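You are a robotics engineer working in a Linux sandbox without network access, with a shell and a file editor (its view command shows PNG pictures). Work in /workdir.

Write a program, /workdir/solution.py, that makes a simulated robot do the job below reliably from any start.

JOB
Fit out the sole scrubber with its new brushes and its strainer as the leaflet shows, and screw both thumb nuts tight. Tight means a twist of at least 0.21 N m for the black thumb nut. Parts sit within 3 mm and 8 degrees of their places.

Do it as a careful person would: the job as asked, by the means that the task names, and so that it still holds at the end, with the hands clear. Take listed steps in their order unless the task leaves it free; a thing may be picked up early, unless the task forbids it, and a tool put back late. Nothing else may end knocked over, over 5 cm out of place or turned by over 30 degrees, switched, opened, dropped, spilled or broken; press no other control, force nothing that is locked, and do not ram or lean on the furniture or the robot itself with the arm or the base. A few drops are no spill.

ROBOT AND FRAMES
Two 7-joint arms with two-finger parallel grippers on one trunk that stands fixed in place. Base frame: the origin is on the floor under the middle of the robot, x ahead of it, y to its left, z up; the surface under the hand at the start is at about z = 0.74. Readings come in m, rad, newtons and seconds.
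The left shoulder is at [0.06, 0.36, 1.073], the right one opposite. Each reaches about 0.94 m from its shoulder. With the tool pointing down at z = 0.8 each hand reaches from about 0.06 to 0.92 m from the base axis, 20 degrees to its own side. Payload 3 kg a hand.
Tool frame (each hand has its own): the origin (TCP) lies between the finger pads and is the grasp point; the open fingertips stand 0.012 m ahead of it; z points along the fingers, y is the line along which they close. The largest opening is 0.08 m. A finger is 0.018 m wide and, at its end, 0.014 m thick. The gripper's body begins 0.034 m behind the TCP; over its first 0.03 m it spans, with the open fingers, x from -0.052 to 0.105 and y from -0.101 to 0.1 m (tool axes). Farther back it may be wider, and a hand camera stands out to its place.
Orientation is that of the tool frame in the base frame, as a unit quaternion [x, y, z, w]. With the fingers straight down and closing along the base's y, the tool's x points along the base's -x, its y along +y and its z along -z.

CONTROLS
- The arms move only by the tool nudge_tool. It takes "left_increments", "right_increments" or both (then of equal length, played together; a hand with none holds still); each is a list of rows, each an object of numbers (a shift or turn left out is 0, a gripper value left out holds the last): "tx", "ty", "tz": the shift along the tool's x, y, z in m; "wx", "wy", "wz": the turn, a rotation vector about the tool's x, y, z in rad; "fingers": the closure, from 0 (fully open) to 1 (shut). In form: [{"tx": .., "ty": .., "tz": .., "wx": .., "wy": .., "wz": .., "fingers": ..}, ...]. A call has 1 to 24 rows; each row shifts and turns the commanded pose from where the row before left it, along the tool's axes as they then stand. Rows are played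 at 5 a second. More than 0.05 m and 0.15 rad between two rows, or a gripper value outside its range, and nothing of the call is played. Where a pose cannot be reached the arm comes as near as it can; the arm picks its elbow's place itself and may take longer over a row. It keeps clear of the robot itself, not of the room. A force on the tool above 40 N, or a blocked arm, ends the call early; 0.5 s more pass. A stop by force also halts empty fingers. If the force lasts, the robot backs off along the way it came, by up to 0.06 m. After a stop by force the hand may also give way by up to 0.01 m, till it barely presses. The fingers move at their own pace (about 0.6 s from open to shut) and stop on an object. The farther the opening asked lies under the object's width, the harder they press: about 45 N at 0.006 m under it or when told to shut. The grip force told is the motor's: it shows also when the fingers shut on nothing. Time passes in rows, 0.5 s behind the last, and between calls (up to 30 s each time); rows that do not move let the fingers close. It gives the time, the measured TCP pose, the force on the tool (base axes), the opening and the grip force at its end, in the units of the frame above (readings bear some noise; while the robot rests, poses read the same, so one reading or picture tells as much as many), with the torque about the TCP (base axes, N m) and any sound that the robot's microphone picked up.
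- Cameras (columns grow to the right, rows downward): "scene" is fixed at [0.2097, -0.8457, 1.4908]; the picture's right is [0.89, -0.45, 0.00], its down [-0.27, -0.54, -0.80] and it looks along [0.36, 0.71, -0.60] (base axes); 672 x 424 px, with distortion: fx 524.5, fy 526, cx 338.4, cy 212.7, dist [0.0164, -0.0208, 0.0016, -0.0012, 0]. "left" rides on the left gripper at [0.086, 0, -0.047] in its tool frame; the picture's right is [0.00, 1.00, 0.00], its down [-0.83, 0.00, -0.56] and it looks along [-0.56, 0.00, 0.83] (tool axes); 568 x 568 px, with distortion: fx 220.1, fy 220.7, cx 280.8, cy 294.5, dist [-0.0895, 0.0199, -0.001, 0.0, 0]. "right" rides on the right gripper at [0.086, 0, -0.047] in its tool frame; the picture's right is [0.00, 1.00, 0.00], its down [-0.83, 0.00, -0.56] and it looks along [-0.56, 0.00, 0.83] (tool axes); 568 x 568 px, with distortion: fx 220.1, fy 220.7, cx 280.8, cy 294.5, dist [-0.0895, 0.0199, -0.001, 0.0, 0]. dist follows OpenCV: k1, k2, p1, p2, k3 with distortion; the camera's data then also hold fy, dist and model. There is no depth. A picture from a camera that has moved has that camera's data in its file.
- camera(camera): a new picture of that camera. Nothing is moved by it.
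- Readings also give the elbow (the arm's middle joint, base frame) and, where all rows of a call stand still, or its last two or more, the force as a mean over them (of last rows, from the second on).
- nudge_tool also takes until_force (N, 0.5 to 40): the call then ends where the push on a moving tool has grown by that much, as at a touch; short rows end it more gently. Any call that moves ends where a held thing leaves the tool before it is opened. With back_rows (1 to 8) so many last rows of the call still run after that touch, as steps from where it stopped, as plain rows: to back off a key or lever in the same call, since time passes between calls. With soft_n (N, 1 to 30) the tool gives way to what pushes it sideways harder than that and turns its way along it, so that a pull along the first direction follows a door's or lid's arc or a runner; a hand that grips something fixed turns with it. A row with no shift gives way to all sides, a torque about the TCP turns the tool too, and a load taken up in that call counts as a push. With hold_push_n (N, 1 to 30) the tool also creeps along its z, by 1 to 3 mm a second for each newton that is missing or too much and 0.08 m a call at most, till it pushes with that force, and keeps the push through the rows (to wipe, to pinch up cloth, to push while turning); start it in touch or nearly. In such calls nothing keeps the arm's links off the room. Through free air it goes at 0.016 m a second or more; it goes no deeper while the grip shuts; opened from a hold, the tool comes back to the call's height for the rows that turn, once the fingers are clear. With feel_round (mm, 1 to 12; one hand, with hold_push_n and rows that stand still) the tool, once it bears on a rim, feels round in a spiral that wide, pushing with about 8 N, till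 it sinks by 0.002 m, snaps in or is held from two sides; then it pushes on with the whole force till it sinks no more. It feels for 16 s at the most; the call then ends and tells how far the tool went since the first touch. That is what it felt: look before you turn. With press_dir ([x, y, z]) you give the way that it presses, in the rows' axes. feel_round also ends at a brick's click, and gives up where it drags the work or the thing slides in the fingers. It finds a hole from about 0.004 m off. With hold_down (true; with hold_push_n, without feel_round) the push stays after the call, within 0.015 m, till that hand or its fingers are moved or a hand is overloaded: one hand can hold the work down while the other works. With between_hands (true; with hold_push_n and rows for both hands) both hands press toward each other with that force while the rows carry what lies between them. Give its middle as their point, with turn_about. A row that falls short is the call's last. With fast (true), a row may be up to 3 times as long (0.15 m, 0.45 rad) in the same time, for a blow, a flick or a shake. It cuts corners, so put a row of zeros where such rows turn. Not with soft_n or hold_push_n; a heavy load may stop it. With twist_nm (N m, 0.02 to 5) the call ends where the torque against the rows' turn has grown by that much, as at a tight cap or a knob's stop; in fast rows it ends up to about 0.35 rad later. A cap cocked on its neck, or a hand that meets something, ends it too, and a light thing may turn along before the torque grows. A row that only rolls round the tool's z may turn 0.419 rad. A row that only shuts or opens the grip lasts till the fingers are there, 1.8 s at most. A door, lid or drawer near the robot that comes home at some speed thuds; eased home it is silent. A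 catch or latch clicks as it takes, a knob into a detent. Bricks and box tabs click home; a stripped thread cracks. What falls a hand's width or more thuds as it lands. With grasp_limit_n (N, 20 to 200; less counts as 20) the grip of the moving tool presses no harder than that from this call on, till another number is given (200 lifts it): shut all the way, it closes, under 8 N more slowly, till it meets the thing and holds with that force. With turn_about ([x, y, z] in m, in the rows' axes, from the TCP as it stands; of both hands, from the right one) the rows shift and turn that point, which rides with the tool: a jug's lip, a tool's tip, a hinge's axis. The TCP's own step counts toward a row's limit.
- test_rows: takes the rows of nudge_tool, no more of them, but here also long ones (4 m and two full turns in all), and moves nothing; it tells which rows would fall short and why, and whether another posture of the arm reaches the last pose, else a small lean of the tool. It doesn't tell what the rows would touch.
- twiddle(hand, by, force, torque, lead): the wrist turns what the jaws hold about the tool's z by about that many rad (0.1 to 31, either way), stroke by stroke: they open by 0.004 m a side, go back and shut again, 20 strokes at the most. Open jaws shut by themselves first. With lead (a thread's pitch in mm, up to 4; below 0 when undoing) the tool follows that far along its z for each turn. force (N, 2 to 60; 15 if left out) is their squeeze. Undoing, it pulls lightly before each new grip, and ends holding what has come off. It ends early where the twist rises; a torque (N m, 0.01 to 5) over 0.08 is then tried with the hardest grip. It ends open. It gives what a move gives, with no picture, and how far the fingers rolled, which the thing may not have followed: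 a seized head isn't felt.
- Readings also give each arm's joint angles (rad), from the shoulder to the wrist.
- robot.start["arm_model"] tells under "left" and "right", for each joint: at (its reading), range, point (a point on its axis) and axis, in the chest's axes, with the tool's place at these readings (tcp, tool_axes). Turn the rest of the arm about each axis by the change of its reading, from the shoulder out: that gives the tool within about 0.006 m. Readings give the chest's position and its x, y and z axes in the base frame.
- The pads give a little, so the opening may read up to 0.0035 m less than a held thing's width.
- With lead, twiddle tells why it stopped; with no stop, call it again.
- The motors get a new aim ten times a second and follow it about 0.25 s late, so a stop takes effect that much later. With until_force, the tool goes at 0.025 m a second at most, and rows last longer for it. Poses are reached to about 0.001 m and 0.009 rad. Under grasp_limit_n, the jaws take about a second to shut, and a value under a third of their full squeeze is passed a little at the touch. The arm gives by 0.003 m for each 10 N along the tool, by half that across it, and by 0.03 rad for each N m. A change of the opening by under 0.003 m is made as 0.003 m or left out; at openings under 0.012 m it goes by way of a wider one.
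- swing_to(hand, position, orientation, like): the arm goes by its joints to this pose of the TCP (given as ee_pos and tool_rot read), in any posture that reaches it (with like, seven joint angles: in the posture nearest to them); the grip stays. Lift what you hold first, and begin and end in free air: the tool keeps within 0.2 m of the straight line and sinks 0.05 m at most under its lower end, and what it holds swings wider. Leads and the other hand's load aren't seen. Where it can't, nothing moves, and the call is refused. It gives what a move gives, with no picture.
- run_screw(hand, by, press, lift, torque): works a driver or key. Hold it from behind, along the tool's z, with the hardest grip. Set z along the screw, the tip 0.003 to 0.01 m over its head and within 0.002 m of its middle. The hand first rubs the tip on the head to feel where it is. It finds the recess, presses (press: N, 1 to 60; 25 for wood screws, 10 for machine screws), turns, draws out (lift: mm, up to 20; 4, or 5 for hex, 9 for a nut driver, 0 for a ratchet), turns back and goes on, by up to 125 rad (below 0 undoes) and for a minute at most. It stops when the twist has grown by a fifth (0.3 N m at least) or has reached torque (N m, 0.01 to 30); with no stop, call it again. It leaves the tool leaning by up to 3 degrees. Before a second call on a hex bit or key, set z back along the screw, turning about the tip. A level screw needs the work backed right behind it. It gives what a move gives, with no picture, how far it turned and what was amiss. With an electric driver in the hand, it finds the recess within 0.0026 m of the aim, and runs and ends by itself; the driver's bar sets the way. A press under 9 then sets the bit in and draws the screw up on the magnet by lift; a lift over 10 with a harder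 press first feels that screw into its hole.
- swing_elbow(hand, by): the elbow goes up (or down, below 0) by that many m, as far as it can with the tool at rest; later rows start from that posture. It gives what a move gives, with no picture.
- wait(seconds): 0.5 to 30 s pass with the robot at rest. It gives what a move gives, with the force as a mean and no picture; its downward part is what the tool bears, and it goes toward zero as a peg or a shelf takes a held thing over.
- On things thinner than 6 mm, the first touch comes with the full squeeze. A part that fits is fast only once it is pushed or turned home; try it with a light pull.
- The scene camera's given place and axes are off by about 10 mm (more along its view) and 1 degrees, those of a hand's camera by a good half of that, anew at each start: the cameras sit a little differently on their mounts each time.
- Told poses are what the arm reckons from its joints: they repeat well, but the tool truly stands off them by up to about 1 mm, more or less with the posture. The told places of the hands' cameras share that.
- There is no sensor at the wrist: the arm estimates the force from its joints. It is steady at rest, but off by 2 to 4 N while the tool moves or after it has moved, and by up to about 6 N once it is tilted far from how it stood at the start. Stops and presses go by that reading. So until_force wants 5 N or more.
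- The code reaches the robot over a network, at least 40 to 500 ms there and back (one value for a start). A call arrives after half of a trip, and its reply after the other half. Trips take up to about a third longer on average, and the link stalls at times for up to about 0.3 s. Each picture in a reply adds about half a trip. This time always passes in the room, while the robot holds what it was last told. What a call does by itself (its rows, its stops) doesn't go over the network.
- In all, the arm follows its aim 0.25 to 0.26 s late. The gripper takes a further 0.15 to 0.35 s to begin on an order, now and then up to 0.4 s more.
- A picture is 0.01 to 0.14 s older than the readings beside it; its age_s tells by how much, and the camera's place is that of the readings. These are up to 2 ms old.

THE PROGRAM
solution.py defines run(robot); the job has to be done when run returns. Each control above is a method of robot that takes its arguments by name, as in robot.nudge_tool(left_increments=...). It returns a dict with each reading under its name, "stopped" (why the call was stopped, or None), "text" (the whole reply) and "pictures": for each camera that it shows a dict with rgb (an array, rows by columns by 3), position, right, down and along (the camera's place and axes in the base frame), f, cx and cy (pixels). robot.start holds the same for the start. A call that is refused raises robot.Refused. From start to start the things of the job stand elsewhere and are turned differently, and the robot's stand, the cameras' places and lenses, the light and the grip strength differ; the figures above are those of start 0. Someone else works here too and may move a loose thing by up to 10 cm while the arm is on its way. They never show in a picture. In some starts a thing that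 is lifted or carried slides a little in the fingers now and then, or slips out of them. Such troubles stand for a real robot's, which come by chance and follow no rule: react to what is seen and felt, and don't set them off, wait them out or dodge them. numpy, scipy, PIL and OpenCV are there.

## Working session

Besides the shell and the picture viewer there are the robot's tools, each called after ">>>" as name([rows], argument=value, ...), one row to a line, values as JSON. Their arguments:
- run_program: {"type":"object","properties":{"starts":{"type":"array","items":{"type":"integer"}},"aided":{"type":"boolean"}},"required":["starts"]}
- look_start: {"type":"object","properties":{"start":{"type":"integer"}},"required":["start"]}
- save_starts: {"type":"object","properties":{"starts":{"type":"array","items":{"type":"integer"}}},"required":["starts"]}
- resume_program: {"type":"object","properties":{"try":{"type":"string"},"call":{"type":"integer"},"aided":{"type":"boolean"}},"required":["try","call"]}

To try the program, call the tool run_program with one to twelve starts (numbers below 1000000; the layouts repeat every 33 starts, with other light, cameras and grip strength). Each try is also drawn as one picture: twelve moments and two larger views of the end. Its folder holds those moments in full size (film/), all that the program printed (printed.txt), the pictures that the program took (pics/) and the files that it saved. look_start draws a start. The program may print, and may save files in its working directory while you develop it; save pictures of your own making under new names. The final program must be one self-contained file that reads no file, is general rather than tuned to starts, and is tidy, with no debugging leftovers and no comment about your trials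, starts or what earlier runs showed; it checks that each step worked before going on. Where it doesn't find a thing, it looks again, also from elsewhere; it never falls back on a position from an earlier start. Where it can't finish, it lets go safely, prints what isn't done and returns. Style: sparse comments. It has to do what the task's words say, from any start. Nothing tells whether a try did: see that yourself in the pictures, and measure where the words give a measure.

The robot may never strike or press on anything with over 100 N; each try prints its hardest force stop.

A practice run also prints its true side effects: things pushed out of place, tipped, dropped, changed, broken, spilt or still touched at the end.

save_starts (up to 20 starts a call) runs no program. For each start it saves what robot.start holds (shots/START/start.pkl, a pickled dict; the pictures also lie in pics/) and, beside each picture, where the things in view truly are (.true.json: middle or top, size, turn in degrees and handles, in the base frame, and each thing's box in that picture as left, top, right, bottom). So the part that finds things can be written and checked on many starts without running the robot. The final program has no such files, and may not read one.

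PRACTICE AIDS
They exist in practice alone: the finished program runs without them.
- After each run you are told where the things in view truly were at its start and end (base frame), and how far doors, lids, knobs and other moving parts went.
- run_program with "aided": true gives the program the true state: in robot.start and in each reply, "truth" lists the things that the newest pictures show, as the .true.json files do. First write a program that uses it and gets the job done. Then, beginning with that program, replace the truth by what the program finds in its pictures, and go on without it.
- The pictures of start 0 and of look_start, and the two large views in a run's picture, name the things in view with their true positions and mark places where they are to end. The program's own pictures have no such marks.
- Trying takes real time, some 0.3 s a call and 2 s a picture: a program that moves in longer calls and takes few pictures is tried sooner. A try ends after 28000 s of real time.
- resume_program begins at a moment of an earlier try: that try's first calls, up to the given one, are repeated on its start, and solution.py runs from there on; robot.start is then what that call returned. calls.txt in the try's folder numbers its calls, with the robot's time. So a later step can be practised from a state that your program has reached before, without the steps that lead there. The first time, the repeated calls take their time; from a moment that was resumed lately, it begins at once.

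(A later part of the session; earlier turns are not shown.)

```bash
cd /workdir && cat src/d_job.py
```

```text
# ---------------------------------------------------------------- the job

Place = namedtuple("Place", "kind x y z")
Plan = namedtuple("Plan", "cost arm part pick put place laid", defaults=(None, None))
CALIBRATION_POSES = ((-0.04, 0.05, 0.0, -0.3), (0.03, 0.07, 0.9, 0.15), (0.03, 0.05, 0.0, 0.4),
                     (0.0, 0.02, -1.3, 0.1), (-0.03, 0.03, -2.6, 0.0))
SURVEY_SPOTS = ((0.45, 0.13), (0.62, 0.13), (0.78, 0.15), (0.78, 0.43), (0.62, 0.45), (0.45, 0.43))
PECKS = 1.2 * MM * np.array(sorted(product(range(-3, 4), (-1, 0, 1), [0]), key=lambda p: p[0] ** 2 + 2 * p[1] ** 2))
THREAD_LENGTH, THREAD_TURN, PITCH = 0.007, 39.0, 1.25
TIGHT = 0.3
TRIES = 8


def steps():
    """The leaflet's steps, each a list of places on the body."""
    yield [Place(STRAINER, *DRAIN, -POCKET_DEPTH)]
    yield [Place(STRIP, *slot, -POCKET_DEPTH) for slot in SLOTS]
    z = 0.0
    for kind in STACK:
        yield [Place(kind, *spindle, z) for spindle in SPINDLES]
        z += kind.height


def part_at(place, body):
    return Part(place.kind, Frame(*body.to_world(place[1:]), body.yaw))


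def release_opening(kind):
    return kind.width + (0.006 if kind is STRIP else 0.012)


def depths(place):
    """Heights over the seat: where the part can first touch, under which it is in, and where it is let go."""
    if place.z < 0:
        return -place.z, 0.005, -0.002
    tip = SPINDLE_HEIGHT - place.z
    if place.kind is NUT:
        return tip, THREAD_LENGTH + 0.0033, THREAD_LENGTH - 0.004
    return tip, SHAFT_HEIGHT - 0.008 - place.z, max(tip - 0.029 - place.kind.grip_height, 0)


class Job:
    def __init__(self, robot):
        self.robot = robot
        self.arms = [Arm(robot, name) for name in ("left", "right")]
        self.leaflet, self.loose, self.fitted, self.upset = None, [], [], set()

    @property
    def open_places(self):
        return [place for places in steps() for place in places if place not in self.fitted]

    # ------------------------------------------------------------ getting about

    @staticmethod
    def deck(arm):
        return Solid(0, -BODY_HEIGHT, 0, BODY_HALF, arm.body)

    def fixtures(self, arm, place=None):
        """The leaflet and the scrubber, deck first, but for the spindle of that place."""
        spindles = [s for s in SPINDLES if place is None or s != place[1:3]]
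        things = [self.deck(arm), foot(arm.body)]
        things += [Solid(0.006, 0, SPINDLE_HEIGHT, frame=Frame(*arm.body.to_world([*s, 0]), 0)) for s in spindles]
        things += [part_at(p, arm.body).hull for p in self.fitted if p.z < 0 or p[1:3] in spindles]
        return things + [self.leaflet] * (self.leaflet is not None)

    def obstacles(self, arm, but=None):
        return self.fixtures(arm) + [part.hull for part in self.loose if part is not but]

    def route(self, arm, goal):
        """Waypoints up, across and down to the goal."""
        tall = [thing for thing in self.fixtures(arm) if thing.highest > arm.table + 0.1]
        for extra in (0.0, 0.03, 0.06, 0.09):
            ends = [at_height(pose, max(pose[2], arm.table + TRAVEL_HEIGHT + extra)) for pose in (arm.pose, goal)]
            path = np.array([within_reach(arm, pose) for pose in np.linspace(*ends, 25)])
            if (clearances(arm, path, OPEN, tall).min() > 0.02
                    and (self.leaflet is None or self.leaflet.distance(path[:, :3]).min() > 0.1)):
                break
        return [*(ends if np.allclose(path, np.linspace(*ends, 25)) else path[::6]), goal]

    def unwind(self, arm):
#D        log('  unwind', arm.read('joint angles'))
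        arm.move(*self.route(arm, arm.home))
        arm.swing_home()

    def travel(self, arm, goal, opening=None):
        """Returns why the arm stopped early, or None."""
        stopped = arm.move(*self.route(arm, goal), opening=opening)
        if stopped == FELL_SHORT:
#D            log('  SHORT', arm.pose, goal, [l for l in arm.reply['text'].splitlines() if 'short' in l])
            self.unwind(arm)
            stopped = arm.move(*self.route(arm, goal), opening=opening)
#D        if stopped: log('  TRAVEL', stopped, arm.pose, goal)
        return stopped

    def park(self, arm):
        pose = np.array([0.48, arm.side * 0.62, TABLE_Z + 0.3, 0, 0, 0])
        if np.abs(arm.pose - pose).max() > 0.03:
            self.travel(arm, pose)

    def use(self, arm):
        self.park(self.arms[self.arms[0] is arm])
        if (np.abs(arm.read("joint angles")[[2, 4]]) > [1.0, 1.8]).any():
            self.unwind(arm)

    # ------------------------------------------------------------ looking round

    def find_body(self):
        body = rough_body([View(self.robot.start["pictures"][arm.name], arm.mount) for arm in self.arms])
        for arm in self.arms:
            arm.body = body or Frame(0, 0, TABLE_Z + BODY_HEIGHT, 0)
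        for arm, x in product(self.arms, (0.5, 0.65)):
            if body is None:
                self.use(arm)
                self.travel(arm, np.array([x, arm.side * 0.1, TABLE_Z + 0.34, 0, 0, 0]))
                body = rough_body([arm.look()])
        if body is None:
            raise Trouble("the scrubber's body is not to be seen")
        for arm in self.arms:
            arm.body = body

    def calibrate(self, arm):
        """Find the camera's mount and the body from views of the deck and one light touch on it."""
        self.use(arm)
        views = []
        for height in (0.195, 0.24):
            for x, y, yaw, tilt in CALIBRATION_POSES:
                pose = np.r_[arm.body.to_world([x, arm.side * y, height]), arm.side * yaw, tilt, 0]
                self.travel(arm, within_reach(arm, pose), OPEN)
                views.append(arm.look())
            _, body, good = calibrate(views, arm.body)
            if good:
                break
        else:
            raise Trouble(f"the {arm.name} camera does not make out the deck's edges")
        pose = np.r_[body.to_world([-0.045, arm.side * 0.07, 0.024]), 0, 0, 0]
        self.travel(arm, pose, opening=0.02)
        touched = arm.move(raised(pose, -0.024), step=0.002, until_force=5)
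        arm.rest()
        deck_z = arm.measured()[2] - 0.012 if touched else None
        arm.mount, arm.body, _ = calibrate(views, body, deck_z)
#D        log('cal', arm.name, arm.mount * 1000, arm.body.origin, round(arm.body.yaw, 4), bool(touched))

    def survey(self, shift=0.0):
        """Find the loose parts afresh, and the leaflet if it is not yet known."""
        views = []
        for arm in sorted(self.arms, key=lambda arm: abs(arm.pose[1])):
            self.use(arm)
            for x, y in SURVEY_SPOTS:
                pose = np.array([x - abs(shift), arm.side * (y + shift), arm.table + 0.25, 8 * shift, 0, 0])
                self.travel(arm, within_reach(arm, pose), OPEN)
                views.append(arm.look())
#D                note('sv', views[-1])
        self.leaflet = self.leaflet or find_leaflet(views, arm.body)
        if self.leaflet is None:
            raise Trouble("the leaflet's stand is not to be seen")
        kinds = [place.kind for place in self.open_places]
        upset = [kind for kind in self.upset if kind in kinds]
        self.loose = find_parts(views, kinds + 3 * upset, upset, self.deck(arm), self.leaflet)
        for kind in upset:
            fits = sorted((self.inspect(part) for part in self.loose if part.kind is kind), key=lambda fit: -fit[0])
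            self.loose = [part for part in self.loose if part.kind is not kind]
            self.loose += [part for score, part in fits[:kinds.count(kind)] if score > LEAST_SCORE]
#D        log('survey', len(self.loose), 'of', len(kinds), *[(p.kind.name, int(np.degrees(np.arccos(p.frame.lie[2, 2])))) for p in self.loose if not p.upright]); note('survey', job=self)

    def inspect(self, part):
        """Look closely and from two sides at a part that may have fallen: (score, the part as it lies)."""
        poses = np.array([(*part.middle + LOOK_HEIGHT * UP, yaw, tilt, 0) for yaw in YAWS for tilt in TILTS[::4]])
        costs, arm = min(((pose_costs(arm, poses, OPEN, self.obstacles(arm)), arm) for arm in self.arms),
                         key=lambda option: option[0].min())
        views = []
        while len(views) < 2 and np.isfinite(costs.min()):
            pose = poses[costs.argmin()]
            self.use(arm)
            self.travel(arm, pose, OPEN)
            views.append(arm.look())
#D            note('insp', views[-1], part=part, body=arm.body)
            costs[np.cos(poses[:, 3] - pose[3]) > 0.3] = np.inf
        spot = np.r_[part.middle[:2], arm.table]
#D        r = locate_fallen(part.kind, spot, part.frame.yaw, views, [self.deck(arm)], 0.012); log(' inspect', part.kind.name, spot[:2] * 1000, len(views), *['%d:%.2f' % (np.degrees(np.arccos(p.frame.lie[2, 2])), s) for s, p in DEBUG['fits']], 'true', [t.get('tilt') for t in DEBUG.get('truth') or [] if np.hypot(*(spot - t['centre'])[:2]) < 0.015]); return r
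        return locate_fallen(part.kind, spot, part.frame.yaw, views, [self.deck(arm)], 0.012)

    # ------------------------------------------------------------ planning

    def pick_options(self, arm, part, grasps):
        poses = grip_poses(part, grasps)
        return poses, pose_costs(arm, poses, part.width + 0.012, self.obstacles(arm, part), part.hull)

    def put_options(self, arm, place, grasps):
        poses = raised(grip_poses(part_at(place, arm.body), grasps), depths(place)[2])
        deck, *others = self.fixtures(arm, place)
        return poses, pose_costs(arm, poses, release_opening(place.kind), others, deck)

    def direct_plan(self, part, place):
        """The best way to bring an upright part to its place in one grip."""
        grasps, plans = exact_grasps(part.kind), []
        for arm in self.arms:
            picks, pick_costs = self.pick_options(arm, part, grasps)
            puts, put_costs = self.put_options(arm, place, grasps)
            costs = pick_costs.min(1) + put_costs.min(1) + (0 if part.upright else np.inf)
            k = costs.argmin()
            plans.append(Plan(costs[k], arm, part, picks[k, pick_costs[k].argmin()], puts[k, put_costs[k].argmin()],
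                              place))
        return min(plans, key=lambda plan: plan.cost)

    def staging_plan(self, part):
        """The best way to lay a part down, as upright as may be, where it can then be taken well."""
        options, grasps = [], rough_grasps(part)
        place = next(place for place in self.open_places if place.kind is part.kind)
        for arm in self.arms:
            picks, costs = self.pick_options(arm, part, grasps)
            costs += (grasps[:, :1] / grasps[:, 0].max()) ** 2
            good = np.isfinite(costs) & (costs <= np.sort(costs, 1)[:, 2:3])
            for pick, cost in zip(picks[good], costs[good]):
                extra, put = setting_down(part, pick)
                options.append(Plan(cost + extra, arm, part, pick, put))
        if not options:
            return None
        plan = min(options, key=lambda plan: plan.cost)
        arm, obstacles = plan.arm, self.obstacles(plan.arm, part)
        spots = np.array(list(product(np.arange(0.38, 0.77, 0.03), np.arange(-0.54, 0.55, 0.03), [arm.table])))
        room = np.min([obstacle.distance(spots) for obstacle in obstacles], 0) - part.kind.radius
        way = np.linalg.norm(spots - part.middle, axis=1)
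        for spot in spots[np.argsort(way - 20 * np.minimum(room, 0.06))][:80]:
            puts = np.c_[spot + turn(2, YAWS) @ plan.put[:3], YAWS, np.tile(plan.put[4:], (len(YAWS), 1))]
            costs = pose_costs(arm, puts, part.width + 0.012, obstacles) - 8 * plan.put[4] ** 2
            laid = resting(part.kind, spot, YAWS[costs.argmin()])
            if costs.min() < 25 and self.direct_plan(laid, place).cost < 20:
                return plan._replace(put=puts[costs.argmin()], laid=laid)
        return None

    def choose(self, places):
        parts = [part for part in self.loose if part.kind is places[0].kind]
        if not parts:
            raise Mishap("none is to be seen")
        plans = {(part, place): self.direct_plan(part, place) for part in parts for place in places}
        count = min(len(parts), len(places))
        pairings = [[plans[pair] for pair in zip(some, others)]
                    for some in permutations(parts, count) for others in combinations(places, count)]
        pairing = min(pairings, key=lambda pairing: sum(min(plan.cost, 100) for plan in pairing))
        plan = min(pairing, key=lambda plan: plan.cost)
        if plan.cost > 20:
            plan = min([plan, *filter(None, map(self.staging_plan, parts))],
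                       key=lambda plan: plan.cost + 15 * (plan.place is None))
        if np.isinf(plan.cost):
            plan = self.clearing_plan(plan.part)
        return plan

    def clearing_plan(self, part):
        """A way to move one of the neighbours that keep the hands from the part."""
        poses, opening = grip_poses(part, rough_grasps(part)).reshape(-1, 6), part.width + 0.012
        others = [other for other in self.loose if other is not part]
        for arm in self.arms:
            costs = pose_costs(arm, poses, opening, self.fixtures(arm), part.hull)
            room = clearances(arm, poses[[costs.argmin()]], opening, [other.hull for other in others])[0]
            if np.isfinite(costs.min()):
                for plan in filter(None, map(self.staging_plan, compress(others, room < 0.004))):
                    return plan
        raise Mishap("the hands cannot get at it")

    # ------------------------------------------------------------ handling

    def take(self, plan):
        """Look at the part closely and grip it. Returns where its origin then is in the tool's frame."""
        arm, part, opening = plan.arm, plan.part, plan.part.width + 0.012
        self.use(arm)
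        if self.travel(arm, raised(plan.pick, LOOK_HEIGHT), OPEN):
            raise Mishap("the hand did not get there")
        view = arm.look()
        score, seen = locate(part, [view], [self.deck(arm)], 0.008)
#D        note('pick', view, part=seen); log(' look %.2f' % score, (seen.frame.origin - part.frame.origin)[:2] * 1000, 'q', arm.read('joint angles').round(1), 'w %.0f' % wrist_error(arm))
        if score < LEAST_SCORE:
            raise Mishap("it is no longer where it was")
        pose = np.r_[seen.frame.to_world(part.frame.to_local(plan.pick[:3])), plan.pick[3:]]
        pose[3] += seen.frame.yaw - part.frame.yaw
        arm.move(raised(pose, LOOK_HEIGHT - 0.01), opening=opening)
        if arm.move(pose, step=0.005, until_force=8) and arm.pose[2] > pose[2] + 0.002:
#D            log(' DESCENT', (arm.pose - pose) * 1000, arm.read('contact_force')); note('blocked', arm.look())
            raise Mishap("something is in the hand's way")
        arm.fingers(0)
#D        note('grip', arm.look(), part=seen, gap=arm.gap, pose=arm.measured()); log(' gap %.1f' % ((arm.gap - part.width) * 1000), (arm.measured() - pose)[:3] * 1000, arm.read('grasp_force'))
        if abs(arm.gap - part.width) > 0.003:
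            arm.fingers(opening)
            raise Mishap("the fingers did not close on it")
        grip = arm.measured()
        return (seen.frame.origin - grip[:3]) @ tool_axes(grip) * [1, 0, 1]

    def carry(self, arm, goal):
        stopped = arm.move(raised(arm.pose, 0.03), step=0.015) or self.travel(arm, goal)
        if not arm.holding:
#D            note('lost', arm.look())
            raise Mishap("it slipped from the fingers")
        if stopped:
            raise Mishap("the hand did not get there")

    def lay_down(self, arm, pose):
        if np.linalg.norm(arm.pose[:3] - pose[:3]) > 0.04:
            self.travel(arm, raised(pose, 0.04))
        if arm.holding:
            arm.move(pose, step=0.004, until_force=6)
#D            log(' laid', (arm.measured() - pose) * 1000); note('laid', arm.look())
            arm.fingers(arm.gap + 0.012)

    def topple(self, plan):
        """Tip a fallen strip that was just laid down towards its block, with a fingertip on its upper edge."""
        arm, part = plan.arm, plan.part
        side = -1 if part.frame.axes[:, 2] @ tool_axes(plan.pick)[:, 1] > 0 else 1
        way = np.r_[side * tool_axes(plan.put)[:, 1], 0, 0, 0]
        pose = np.r_[plan.laid.middle[:2], arm.table + 0.06, plan.put[3], 0, 0] + (part.width / 2 + 0.01) * way
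        arm.move(at_height(arm.pose, pose[2]), pose)
        arm.fingers(0)
        if arm.move(raised(pose, -0.028), step=0.002, until_force=5):
#D            log(' topple', (arm.pose - pose) * 1000)
            arm.move(arm.pose + 0.036 * way, step=0.002, hold_push_n=5)
#D            log(' toppled', (arm.pose - pose) * 1000); note('toppled', arm.look())

    def insert(self, arm, place, seated):
        """Lower the part into its place; where it meets a rim, try a little to the side."""
        first, inside, last = depths(place)
        arm.move(raised(seated, first + 0.015))
        height = seated[2] + first + 0.006
        for peck in PECKS:
            aim = seated + np.r_[turn(2, seated[3]) @ peck, 0, 0, 0]
            arm.settle(at_height(aim, height))
            stopped = arm.move(raised(aim, last), step=0.004, until_force=8)
            arm.rest()
#D            log(' in', (peck[:2] * 1000).round(1), bool(stopped), (arm.measured() - seated)[:3] * 1000, round(inside * 1000), arm.read('contact_force'))
#D            if not peck.any(): note('in', arm.look())
            if not arm.holding:
                raise Mishap("it slipped from the fingers")
            if arm.measured()[2] < seated[2] + inside:
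                return
            height = arm.pose[2] + 0.004
            arm.move(at_height(arm.pose, height), step=0.01)
        raise Mishap("it does not go into its place")

    def twiddle(self, arm, by):
        """Returns how far the fingers rolled and whether the twist asked for was reached."""
        arm.reply = self.robot.twiddle(hand=arm.name, by=by, force=30, torque=TIGHT * (1 if by > 0 else 3),
                                       lead=np.sign(by) * PITCH)
        arm.pose = arm.measured()
#D        log(' twiddle', arm.reply['stopped'], arm.reply['fingers rolled'], arm.pose[:3], arm.gap)
        return arm.reply["fingers rolled"], "torque" in (arm.reply["stopped"] or "")

    def screw(self, arm):
        """Run the nut down till it is tight twice over; one that binds early or never is taken off again."""
        rolled, tight = 0.0, 0
        for _ in range(8):
            more, reached = self.twiddle(arm, 20)
            rolled, tight = rolled + more, tight + 1 if reached else 0
            if tight == 2 or rolled > 2 * THREAD_TURN:
                break
        if tight == 2 and rolled > 0.8 * THREAD_TURN:
            return
        for _ in range(4):
            if not arm.holding:
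                self.twiddle(arm, -20)
        raise Mishap("it does not run down its thread")

    def is_seated(self, arm, place, view):
        """Whether the part shows at its seat, and better there than anywhere above it."""
        seat = part_at(place, refit_body(view, arm.body))
        screens = [self.deck(arm)] if place.z < 0 else []
        above = [] if place.z < 0 else np.arange(0.009, depths(place)[0] + 0.003, 0.004)
        score, *others = (search(Part(seat.kind, seat.frame.moved(z * UP)), [view], screens, 0.002, 0.0007)[0]
                          for z in (0, *above))
#D        note('done', view, place=place, body=arm.body); log(' seated %.2f %.2f' % (score, max([0, *others])))
        return score > max([0.18, *others])

    def put(self, plan, held):
        arm, place = plan.arm, plan.place
        over = within_reach(arm, at_height(plan.put, arm.table + TRAVEL_HEIGHT))
        self.carry(arm, over)
        view = arm.look()
        body = refit_body(view, arm.body)
#D        note('over', view, gap=arm.gap, body=body); log(' body', (body.origin - arm.body.origin)[:2] * 1000, round(body.yaw - arm.body.yaw, 4), 'q', arm.read('joint angles').round(1), 'w %.0f' % wrist_error(arm))
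        seated = plan.put + [0, 0, 0, body.yaw - arm.body.yaw, 0, 0]
        seated[:3] = body.to_world(place[1:]) - tool_axes(seated) @ held
        self.insert(arm, place, seated)
        if place.kind is NUT:
            self.screw(arm)
        arm.fingers(release_opening(place.kind))
        arm.move(at_height(arm.pose, over[2] - 0.03))
        for yaw in (over[3], 0.0, -1.2 * arm.side):
            self.travel(arm, within_reach(arm, np.r_[over[:3], yaw, over[4:] * (yaw == over[3])]), OPEN)
            if self.is_seated(arm, place, arm.look()):
                return
#D        log(' NOT SEATED'); return
        raise Trouble(f"a {place.kind.name} is not down in its place")

    def carry_out(self, plan):
        arm = plan.arm
        try:
            held = self.take(plan)
            if plan.place:
                self.put(plan, held)
                self.fitted.append(plan.place)
            else:
                self.carry(arm, raised(plan.put, 0.04))
                self.lay_down(arm, plan.put)
                if plan.part.kind is STRIP and not plan.part.upright:
                    self.topple(plan)
                self.loose.append(plan.laid)
            self.loose.remove(plan.part)
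        finally:
            if arm.holding:
                self.lay_down(arm, plan.pick)
            if arm.pose[2] < arm.table + LOOK_HEIGHT:
                arm.move(raised(arm.pose, LOOK_HEIGHT))

    def fit(self, places):
        kind, why = places[0].kind, "it could not be set upright"
        for attempt in range(TRIES + len(places)):
            try:
                plan = self.choose([place for place in places if place not in self.fitted])
#D                log(kind.name, plan.arm.name, '%.1f' % plan.cost, plan.pick, plan.put, 'Place' if plan.place else 'STAGE')
                self.carry_out(plan)
                if all(place in self.fitted for place in places):
                    return
                if not plan.part.upright:
                    self.survey()
            except Mishap as mishap:
#D                log(' MISHAP', mishap)
#D                if 'cannot get' in str(mishap) and 'cannot get' in str(why): break
                why = mishap
                self.upset.add(kind)
                self.survey(0.03 * (attempt % 3 - 1))
        raise Trouble(f"a {kind.name} could not be fitted: {why}")

    def work(self):
        self.find_body()
        for arm in self.arms:
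            self.calibrate(arm)
        self.survey()
        for places in steps():
            self.fit(places)


def run(robot):
#D    robot = Spy(robot)
    job = Job(robot)
    try:
        job.work()
    except Trouble as trouble:
        print(f"Stopped: {trouble}. Not fitted:", ", ".join(place.kind.name for place in job.open_places))
#D    except Exception:
#D        import traceback; print(traceback.format_exc()[-600:])
    for arm in job.arms:
        job.park(arm)
#D    robot.finish()
```

```bash
cd /workdir && cat dev.py ed.py build.py mkexp.py src/dbg.py; echo ------; cat /tmp/e1.py; echo -----; cat ev2.py ev.py; echo -----; cat t13.py sim.py; ls runs
```

```text
import sys,pickle,glob,json,importlib.util,numpy as np,cv2
from mont import mont
def lib(*names):
    from build import build; src=build(True)
    open('/tmp/sol.py','w').write(src)
    spec=importlib.util.spec_from_file_location('sol','/tmp/sol.py'); m=importlib.util.module_from_spec(spec); spec.loader.exec_module(m); return m
S=lib()
def mk(d):
    v=S.View.__new__(S.View); v.hand_open=True; v.__dict__.update(d); v.rgb=v.rgb.astype(np.float32); return v
def data(run):
    D=pickle.load(open(run+'/data.pkl','rb'))
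    for n in('left','right'):
        for k in('cal','survey'): D[n][k]=[mk(d) for d in D[n][k]]
    return D
def bgr(v): return v.rgb[:,:,::-1].astype(np.uint8).copy()
def truth(s):
    T={}
    for c in('scene','left','right'):
        for t in json.load(open(f'/workdir/shots/{s%33}/pics/000_{c}.true.json'))['things']: T[(t['name'],*t['centre'])]=t
    return list(T.values())
def ortho(v,c,z,half=0.04,res=0.0005):
    g=np.arange(-half,half,res); X,Y=np.meshgrid(c[0]-g,c[1]-g,indexing='ij')
    return S.sample(v.rgb,v.project(np.stack([X,Y,np.full_like(X,z)],-1)))
NM={'splash disc':S.DISC,'black brush ring':S.BLACK_RING,'blue brush ring':S.BLUE_RING,'white brush ring':S.WHITE_RING,'orange spacer':S.SPACER,'clamp flange':S.FLANGE,'red strip brush':S.STRIP,'drain strainer':S.STRAINER}
np.set_printoptions(precision=3,suppress=True,linewidth=200)
import os
KINDS={k.name:k for k in S.KIT}
def unplain(x):
    if isinstance(x,tuple) and x and x[0]=='Frame': return S.Frame(*x[1:])
    if isinstance(x,tuple) and x and x[0]=='Part': return S.Part(KINDS[x[1]],unplain(x[2]))
    if isinstance(x,tuple) and x and x[0]=='Place': return S.Place(KINDS[x[1]],*x[2:])
    return x
class N(dict):
    def __getattr__(s,k):
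        if k=='v':
            if '_v' not in s: s['_v']=mk(dict(s['view'],rgb=cv2.imread(s['file'])[:,:,::-1]))
            return s['_v']
        return unplain(s[k])
def notes(run):
    run=run if run.startswith('runs') else 'runs/'+run
    calls=[int(l.split()[0]) for l in open(run+'/calls.txt') if l.strip().endswith('camera')]
    pics=sorted((f for f in glob.glob(run+'/pics/*.png') if not os.path.basename(f).startswith('000')),key=lambda f:int(os.path.basename(f).split('_')[0]))
    out=[]
    for n in pickle.load(open(run+'/notes.pkl','rb')):
        n=N(n); n['run']=run
        if 'pic' in n: n['file']=pics[calls.index(int(n['pic'].split('_')[0]))]
        out.append(n)
    return out
def crop(v,point,half=70,k=4,pts=None,text=None):
    c=v.project(point)
    M=np.array([[k,0,k*(half-c[0])],[0,k,k*(half-c[1])]]); im=cv2.warpAffine(bgr(v),M,(int(2*half*k),int(2*half*k)),flags=cv2.INTER_CUBIC)
    if pts is not None:
        for u in v.project(pts): cv2.circle(im,tuple(np.round(M@np.r_[u,1]).astype(int).tolist()),1,(0,255,0),-1)
    if text: cv2.putText(im,text,(4,16),0,0.5,(0,255,255),1)
    return im
def outline(v,p):
    sh=~S.hidden(p.kind.points,p.frame.to_local(v.at),p.kind.solids,0.03,12)
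    return p.frame.to_world(p.kind.points[sh])
import types
def job_of(n,s,fitted=0):
    J=S.Job(types.SimpleNamespace(start=pickle.load(open(f'shots/{s%33}/start.pkl','rb')))); d=n['job']
    for a,b,m in zip(J.arms,d['bodies'],d['mounts']): a.body=unplain(b); a.mount=m
    J.loose=[unplain(p) for p in d['loose']]; J.leaflet=S.Leaflet(unplain(d['leaflet']))
    J.fitted=[unplain(p) for p in d['fitted']] if 'fitted' in d else J.open_places[:fitted]
    return J
c='src/c_plan.py'; d='src/d_job.py'; b='src/b_parts.py'; a='src/a_base.py'
def sub(p,x,y):
    s=open(p).read(); assert s.count(x)==1,(p,x,s.count(x)); open(p,'w').write(s.replace(x,y))
import sys,glob,re
def build(debug):
    src=''.join(open(f).read() for f in sorted(glob.glob('/workdir/src/[a-z]_*.py')))
    if debug: return re.sub(r'(?m)^#D','',src)+open('/workdir/src/dbg.py').read()
    return re.sub(r'(?m)^#D.*\n','',src)
if __name__=='__main__':
    s=build('final' not in sys.argv); compile(s,'solution.py','exec'); open('/workdir/solution.py','w').write(s); print(len(s.splitlines()),'lines')
import sys
from build import build
s=build(True)+open(sys.argv[1]).read(); compile(s,'x','exec'); open('/workdir/solution.py','w').write(s)

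import pickle
DEBUG = {}
NOTES = []
np.set_printoptions(precision=3, suppress=True, linewidth=200)
LOG = []
def log(*a):
    LOG.append('%d ' % DEBUG.get('calls', 0) + ' '.join(str(np.round(x, 3 if np.abs(x).max() < 4 and len(x) != 2 else 1).tolist()) if isinstance(x, np.ndarray) else str(x) for x in a))
    if len(LOG) % 10 == 0: open('log.txt', 'w').write('\n'.join(LOG) + '\n')
def plain(x):
    if isinstance(x, Frame): return ('Frame', *x.origin, x.yaw) + (() if x.lie is UPRIGHT else (x.lie,))
    if isinstance(x, Part): return ('Part', x.kind.name, plain(x.frame))
    if isinstance(x, Place): return ('Place', x.kind.name, *x[1:])
    if isinstance(x, Job): return dict(loose=[plain(p) for p in x.loose], leaflet=plain(x.leaflet.frame), bodies=[plain(a.body) for a in x.arms], mounts=[a.mount for a in x.arms], fitted=[plain(p) for p in x.fitted])
    return x
def note(label, view=None, **info):
    d = dict(label=label, call=DEBUG.get('calls'), **{k: plain(v) for k, v in info.items()})
    if view is not None:
        d['view'] = {k: v for k, v in view.__dict__.items() if k not in ('rgb', 'edges', 'red_edges')}; d['pic'] = DEBUG['pic']; d['truth'] = DEBUG.get('truth')
    NOTES.append(d)
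class Spy:
    def __init__(self, robot):
        self.r, self.start, self.Refused = robot, robot.start, robot.Refused; DEBUG['calls'] = 0
    def __getattr__(self, name):
        def call(**k):
            rep = getattr(self.r, name)(**k); DEBUG['calls'] += 1
            if name == 'camera': DEBUG['pic'] = '%03d_%s' % (DEBUG['calls'], k['camera']); DEBUG['truth'] = rep.get('truth')
            for line in rep['text'].splitlines():
                if any(w in line.lower() for w in ('sound', 'heard', 'thud', 'click', 'microphone')): log('  SOUND', line[:200])
            if rep.get('stopped') and 'changed by as much' not in rep['stopped'] and name != 'twiddle': log('  STOP', rep['stopped'])
            return rep
        return call
    def finish(self):
        open('log.txt', 'w').write('\n'.join(LOG) + '\n'); pickle.dump(NOTES, open('notes.pkl', 'wb'))
def wrist_error(arm):
    m = arm.robot.start['arm_model'][arm.name]; q = arm.read('joint angles'); p = np.array(m['point'][5], float)
    for k in range(4, -1, -1):
        p = Rotation.from_rotvec(np.array(m['axis'][k]) * (q[k] - m['at'][k])).apply(p - m['point'][k]) + m['point'][k]
    return 1000 * np.linalg.norm(p + arm.robot.start['chest position'] - wrist(arm, arm.measured())[0])
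KIT = [place.kind for places in steps() for place in places]
------

def run(robot):
    robot = Spy(robot); job = Job(robot)
    rng = np.random.default_rng(int(robot.start['left_ee_pos'][0] * 1e4))
    try:
        job.find_body()
        for arm in job.arms: job.calibrate(arm)
        job.survey()
        for kind in rng.permutation([NUT, FLANGE, DISC, STRIP, STRAINER, SPACER, (BLACK_RING, BLUE_RING, WHITE_RING)[rng.integers(3)]]):
            place = next(p for p in job.open_places if p.kind is kind)
            job.upset = {kind}
            try:
                part = [p for p in job.loose if p.kind is kind and p.upright][0]
                opts = [(job.pick_options(a, part, np.array([[0, t, 0] for t in (-0.3, 0)])), a) for a in job.arms]
                (P, C), arm = min(opts, key=lambda o: (o[0][1] + [[0], [5]]).min())
                C = C + [[0], [5]]
                if not np.isfinite(C.min()): continue
                job.take(Plan(0, arm, part, P.reshape(-1, 6)[C.argmin()], None))
                arm.move(raised(arm.pose, 0.03), step=0.015)
                spots = np.c_[rng.uniform(0.42, 0.58, 300), arm.side * rng.uniform(0.33, 0.48, 300), np.full(300, arm.table)]
                spot = spots[np.min([o.distance(spots) for o in job.obstacles(arm, part)], 0).argmax()]
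                pose = np.r_[spot + 0.24 * UP, 0, 0, 0]
                job.travel(arm, pose)
                low = pose + ([0, 0, -0.11, 0, 0, rng.choice([-1, 1]) * rng.uniform(1.0, 1.4)] if kind is STRIP else [0, 0, -0.12, 0, rng.uniform(1.1, 1.45), 0])
                arm.move(at_height(low, pose[2]), low)
                arm.fingers(OPEN); arm.move(at_height(low, pose[2]), pose)
                log('TIPPED', kind.name)
                for attempt in range(4):
                    job.survey(0.03 * (attempt % 3 - 1))
                    fallen = [p for p in job.loose if p.kind is kind and not p.upright]
                    if not fallen: break
                    plan = job.staging_plan(fallen[0]) or job.clearing_plan(fallen[0])
                    log(plan.part.kind.name, plan.arm.name, '%.1f' % plan.cost, plan.pick, plan.put, 'STAGE')
                    try: job.carry_out(plan)
                    except Mishap as m: log(' MISHAP', m)
            except Mishap as m:
                log(' MISHAP', m); arm.move(raised(arm.pose, 0.1)); job.survey()
    except Exception:
        import traceback; print(traceback.format_exc()[-600:])
    robot.finish()
-----
import sys,re,glob
for run in sorted(sum([glob.glob(f'runs/{a}*') for a in sys.argv[1:]],[])):
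    print('==',run, open(run+'/printed.txt').read().strip()[-400:]); o=''
    for l in open(run+'/log.txt'):
        w=l.split()
        if w[1]=='TIPPED': print(o); o=w[0]+' '+w[-1]+':'
        elif w[1]=='inspect':
            tr=l.split('true')[1].strip(); sc=re.findall(r'(\d+):([\d.]+)',l); b=max(sc,key=lambda s:float(s[1]))
            if tr not in('[]','[0]') or (b[0]!='0' and float(b[1])>0.2) or (tr=='[]' and 0.2<float(b[1])<0.3): o+=' %s%s'%(tr,','.join(a+':'+c[1:] for a,c in sc))
        elif w[-1]=='STAGE':
            v=[float(x) for x in re.findall(r'-?\d+\.\d+',l)]; o+=' >%s%s t%.0f>t%.0f r%.0f'%(w[-15][0],w[-14],v[-8]*57.3,v[-2]*57.3,v[-1]*57.3)
        elif w[1]=='gap' and abs(float(w[2]))>2: o+=' gap'+w[2]
        elif w[1] in('MISHAP','STOP','DESCENT','TRAVEL','SHORT'): o+=' '+' '.join(w[1:7])
        elif w[1]=='survey': o+=' S%s/%s'%(w[2],w[4])
    print(o)
import sys,re,glob
# print only the unusual lines of the logs
for run in sorted(sum([glob.glob(f'runs/{a}*') for a in sys.argv[1:]],[])):
    print('==',run, open(run+'/printed.txt').read().strip()[-500:]); head=None
    for l in open(run+'/log.txt'):
        l=l.rstrip(); w=l.split()
        if re.match(r'\d+ [a-z]',l) and w[1] not in('cal','survey'):
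            head=l
            if 'no plan' in l or l.endswith('Part'): print(l); head=None
            continue
        odd=False
        if w[1]=='look': odd=float(w[2])<0.25
        elif w[1]=='gap': odd=abs(float(w[2]))>2
        elif w[1]=='in': odd='(0, 0)' not in l
        elif w[1]=='body': odd=abs(float(w[-1]))>2
        elif w[1] in('seated','cal','twiddle','SOUND'): odd=w[1]=='twiddle' and 'None' not in l
        elif w[1]=='survey': odd=int(w[0])>80 or w[2]!=w[4]
        else: odd=True
        if odd:
            if head: print(head); head=None
            print('   ',l[:170])
-----
# dry run of the whole plan on all true layouts
from t11 import *
from sim import dry
for s in (map(int,sys.argv[1:]) if sys.argv[1:] else range(33)):
    J=job(s); have=[p.kind for p in J.loose]
    for k in set(S.KIT):
        for i in range(S.KIT.count(k)-have.count(k)):
            J.loose.append(S.resting(k,np.array([0.42+0.08*i,0.6 if k is S.NUT else -0.62,0.74])))
    dry(J,s)
# dry-run the planner on surveyed layouts
from dev import *
import types,time
def mkjob(s,loose,leaf,bodies):
    J=S.Job(types.SimpleNamespace(start=pickle.load(open(f'shots/{s%33}/start.pkl','rb'))))
    for a,b in zip(J.arms,bodies): a.body=b
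    J.loose=loose; J.leaflet=leaf; return J
def dry(J,s,verbose=False):
    out=[];t0=time.time();tmax=0
    for places in S.steps():
        n=0
        while places:
            t=time.time()
            try: p=J.choose(places)
            except S.Mishap: p=None
            tmax=max(tmax,time.time()-t); n+=1
            if p is None or n>6:
                q=[q for q in J.loose if q.kind is places[0].kind]; out.append('FAIL %s %s'%(places[0].kind.name,[x.frame.origin[:2] for x in q]))
                if q: J.loose.remove(q[0])
                J.fitted.append(places.pop()); continue
            st=p.place is None
            if verbose or st or p.cost>(18 if p.part.kind is S.STRIP else 12): out.append('%s%s %s c%.0f y%.0f t%.0f r%.0f'%('STAGE '*st,p.part.kind.name,p.arm.name[0],p.cost,*np.degrees(p.pick[3:6]))+(' %s %s'%(p.pick[:3],p.put) if verbose else ''))
            if st: J.loose.remove(p.part); J.loose.append(p.laid)
            else: places.remove(p.place); J.loose.remove(p.part); J.fitted.append(p.place)
    print(s,'t%.0f/%.0f'%(time.time()-t0,tmax),('\n  ' if verbose else '; ').join(out))
if __name__=='__main__':
  for s in map(int,sys.argv[1:]):
    D=data(f'runs/008_start{s}'); V=[v for n in('left','right') for v in D[n]['survey']]
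    B=[S.Frame(*D[n]['body']) for n in('left','right')]; L=S.find_leaflet(V,B[1])
    dry(mkjob(s,S.find_parts(V,S.KIT,(),S.Solid(0,-0.05,0,S.BODY_HALF,B[1]),L),L,B),s,s==3)
003_start0
004_start1
005_start1
006_start1
007_start0
007_start20
007_start26
007_start9
008_start0
008_start10
008_start12
008_start15
008_start20
008_start26
008_start27
008_start29
008_start3
008_start31
009_start23
010_start0
010_start15
010_start29
010_start3
011_start0
011_start1
011_start15
011_start2
011_start29
011_start4
012_start1
013_start15
014_start15
015_start15
016_start1
016_start10
016_start2
016_start3
017_start0
017_start15
017_start29
017_start4
018_start0
018_start15
018_start29
018_start4
019_start0
019_start15
019_start29
019_start4
020_start15
021_start15
```

```bash
cd /workdir && cat t4.py t14.py t15.py; nproc; free -g; ls runs/019_start4 runs/019_start4/* | head -80
```

```text
from dev import *
import time
for s in map(int,sys.argv[1:]):
    D=data(f'runs/008_start{s}'); t0=time.time()
    V=[v for n in('left','right') for v in D[n]['survey']]
    body=S.Frame(*D['right']['body']); deck=S.Solid(0,-0.05,0,S.BODY_HALF,body)
    L=S.find_leaflet(V,body); t1=time.time()
    P=S.find_parts(V,S.KIT,(),deck,L)
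    print(s,'leaf',L.frame.origin-body.origin,round(L.frame.yaw,3),'n',len(P),'t %.1f %.1f'%(t1-t0,time.time()-t1),end=' ')
    worst=0;wy=0
    for t in truth(s):
        d,p=min(((np.linalg.norm(p.frame.origin[:2]-t['centre'][:2]),p) for p in P if p.kind is NM[t['name']]),key=lambda x:x[0])
        worst=max(worst,d)
        if p.kind is S.STRIP: wy=max(wy,abs(S.wrap(p.frame.yaw-np.radians(t['yaw']-90),np.pi)))
        if d>0.004: print('BAD',t['name'],t['centre'],d)
    print('strips',[np.round(min((p.frame.to_local(t['centre']) for p in P if p.kind is S.STRIP),key=np.linalg.norm)[:2]*1000,1) for t in truth(s) if 'strip' in t['name']],end=' ')
    print('worst %.1f mm %.3f'%(worst*1000,wy))
    used=[];rest=[];marg=[]
    for sp in S.DEBUG['spots']:
        u=[(sc,p) for sc,p in sp.values() if p in P]
        if u:
            used.append((round(u[0][0],2),u[0][1].kind.name)); o=max([(sc,p.kind.name) for sc,p in sp.values() if p not in P]+[(0,'')]); marg.append((round(u[0][0]-o[0],2),u[0][1].kind.name,o[1]))
        else: sc,p=next(iter(sp.values())); rest.append((round(sc,2),p.kind.name,*np.round(p.frame.origin[:2],2)))
    f=lambda l:'; '.join(' '.join(map(str,x)) for x in l)
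    print('   low',f(sorted(used)[:3]),'| margin',f(sorted(marg)[:2]),'| false',f(sorted(rest)[::-1][:2]))
# classification of fallen parts against the truth
from dev import *
import time
NM['black thumb nut']=S.NUT
def lean(p): return int(round(np.degrees(np.arccos(np.clip(p.frame.lie[2,2],-1,1)))))
def surveys(run):
    NN=notes(run); out=[]; cur=[]
    for n in NN:
        if n['label']=='sv': cur.append(n)
        if n['label']=='survey': out.append((cur,n)); cur=[]
    return out
def things(sv):
    T={}
    for n in sv:
        tr=n['truth']; tr=tr['things'] if isinstance(tr,dict) else tr
        for t in tr or []:
            if t['name'] in NM and t['centre'][2]>0.7: T[(t['name'],*np.round(t['centre'],2))]=t
    return list(T.values())
if __name__=='__main__':
  for run in sys.argv[1:]:
    for sv,n in surveys(run)[1:]:
        J=job_of(n,int(run.split('start')[1])); T=things(sv); V=[m.v for m in sv]; t0=time.time()
        found=S.find_parts(V,[NM[t['name']] for t in T],set(S.KIT),J.deck(J.arms[1]),J.leaflet); o=[]
        for t in T:
            k=NM[t['name']]; near=[p for p in found if np.linalg.norm((p.middle-t['centre'])[:2])<0.012]
            tl=t.get('tilt',0); tl=min(tl,180-tl) if k.reversible else tl
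            cand=sorted([(round(float(s),2),lean(p)) for s,p in S.DEBUG['found'] if p.kind is k and np.linalg.norm((p.middle-t['centre'])[:2])<0.012],reverse=True)
            best={}
            for s,l in cand: best.setdefault(l,s)
            ok=near and near[0].kind is k and abs(lean(near[0])-tl)<20
            v=sorted(best.values())
            if not ok or tl>20 or (len(v)>1 and v[-1]-v[-2]<0.05): o.append('%s%s(%.2f,%.2f) t%d %s%s'%('' if ok else '!!',k.name[-6:],*t['centre'][:2],tl,best,'' if not near or near[0].kind is k else ' as '+near[0].kind.name))
        print(run,len(found),'/',len(T),'%.0fs'%(time.time()-t0),'; '.join(o))
# own-kind scores of every lie at the true spots
from t14 import *
ims=[]
for run in sys.argv[1:]:
    SV=surveys(run)[1:]; T=things(SV[0][0]); J=job_of(SV[0][1],int(run.split('start')[1])); deck=J.deck(J.arms[1])
    for t in T:
        k=NM[t['name']]; tl=t.get('tilt',0); tl2=min(tl,180-tl) if k.reversible else tl
        if tl2<20 and k.reversible and k is not S.WHITE_RING: continue
        spot=np.r_[t['centre'][:2],0.74]; o=[]; t0=time.time()
        for sv,n in SV:
            V=S.nearest_views([m.v for m in sv],spot+0.012*S.UP,[deck]); yaw=np.radians(t['yaw']-90)
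            r=[S.locate(S.resting(k,spot,yaw),V,[deck],0.008)]+S.locate_fallen(k,spot,yaw,V,[deck],0.008)
            o.append(' '.join('%d:%.2f'%(lean(p),s) for s,p in r)); b=max(r,key=lambda r:r[0])[1]
            o[-1]+=' !!'*(abs(lean(b)-tl2)>20)
        print(run[-2:],k.name[-6:],spot[:2],'t%d'%tl,' | '.join(o),'%.0fs'%(time.time()-t0),flush=True)
        if V and (tl2>20 or '!!' in str(o)): ims.append(crop(V[0],np.array(t['centre']),50 if k is S.STRIP else 33.4,4*(2/3 if k is S.STRIP else 1)*.75,None,'%s t%d'%(k.name[-6:],tl)))
mont(ims,'v/a.png',7)
2
               total        used        free      shared  buff/cache   available
Mem:               3           0           3           0           0           3
Swap:              0           0           0
runs/019_start4/calls.txt
runs/019_start4/film.png
runs/019_start4/log.txt
runs/019_start4/notes.pkl
runs/019_start4/printed.txt
runs/019_start4/solution.py

runs/019_start4:
calls.txt
film
film.png
log.txt
notes.pkl
pics
printed.txt
solution.py

runs/019_start4/film:
00_0s.png
01_46s.png
02_98s.png
03_180s.png
04_310s.png
05_484s.png
06_681s.png
07_921s.png
08_1138s.png
09_1426s.png
10_1755s.png
11_2066s.png

runs/019_start4/pics:
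000_left.json
000_left.png
000_right.json
000_right.png
000_scene.json
000_scene.png
005_left.json
005_left.png
009_left.json
009_left.png
013_left.json
013_left.png
017_left.json
017_left.png
021_left.json
021_left.png
033_right.json
033_right.png
036_right.json
036_right.png
040_right.json
040_right.png
044_right.json
044_right.png
048_right.json
048_right.png
057_right.json
057_right.png
061_right.json
061_right.png
065_right.json
065_right.png
069_right.json
069_right.png
072_right.json
072_right.png
076_right.json
076_right.png
081_left.json
081_left.png
084_left.json
084_left.png
088_left.json
088_left.png
091_left.json
091_left.png
095_left.json
095_left.png
```

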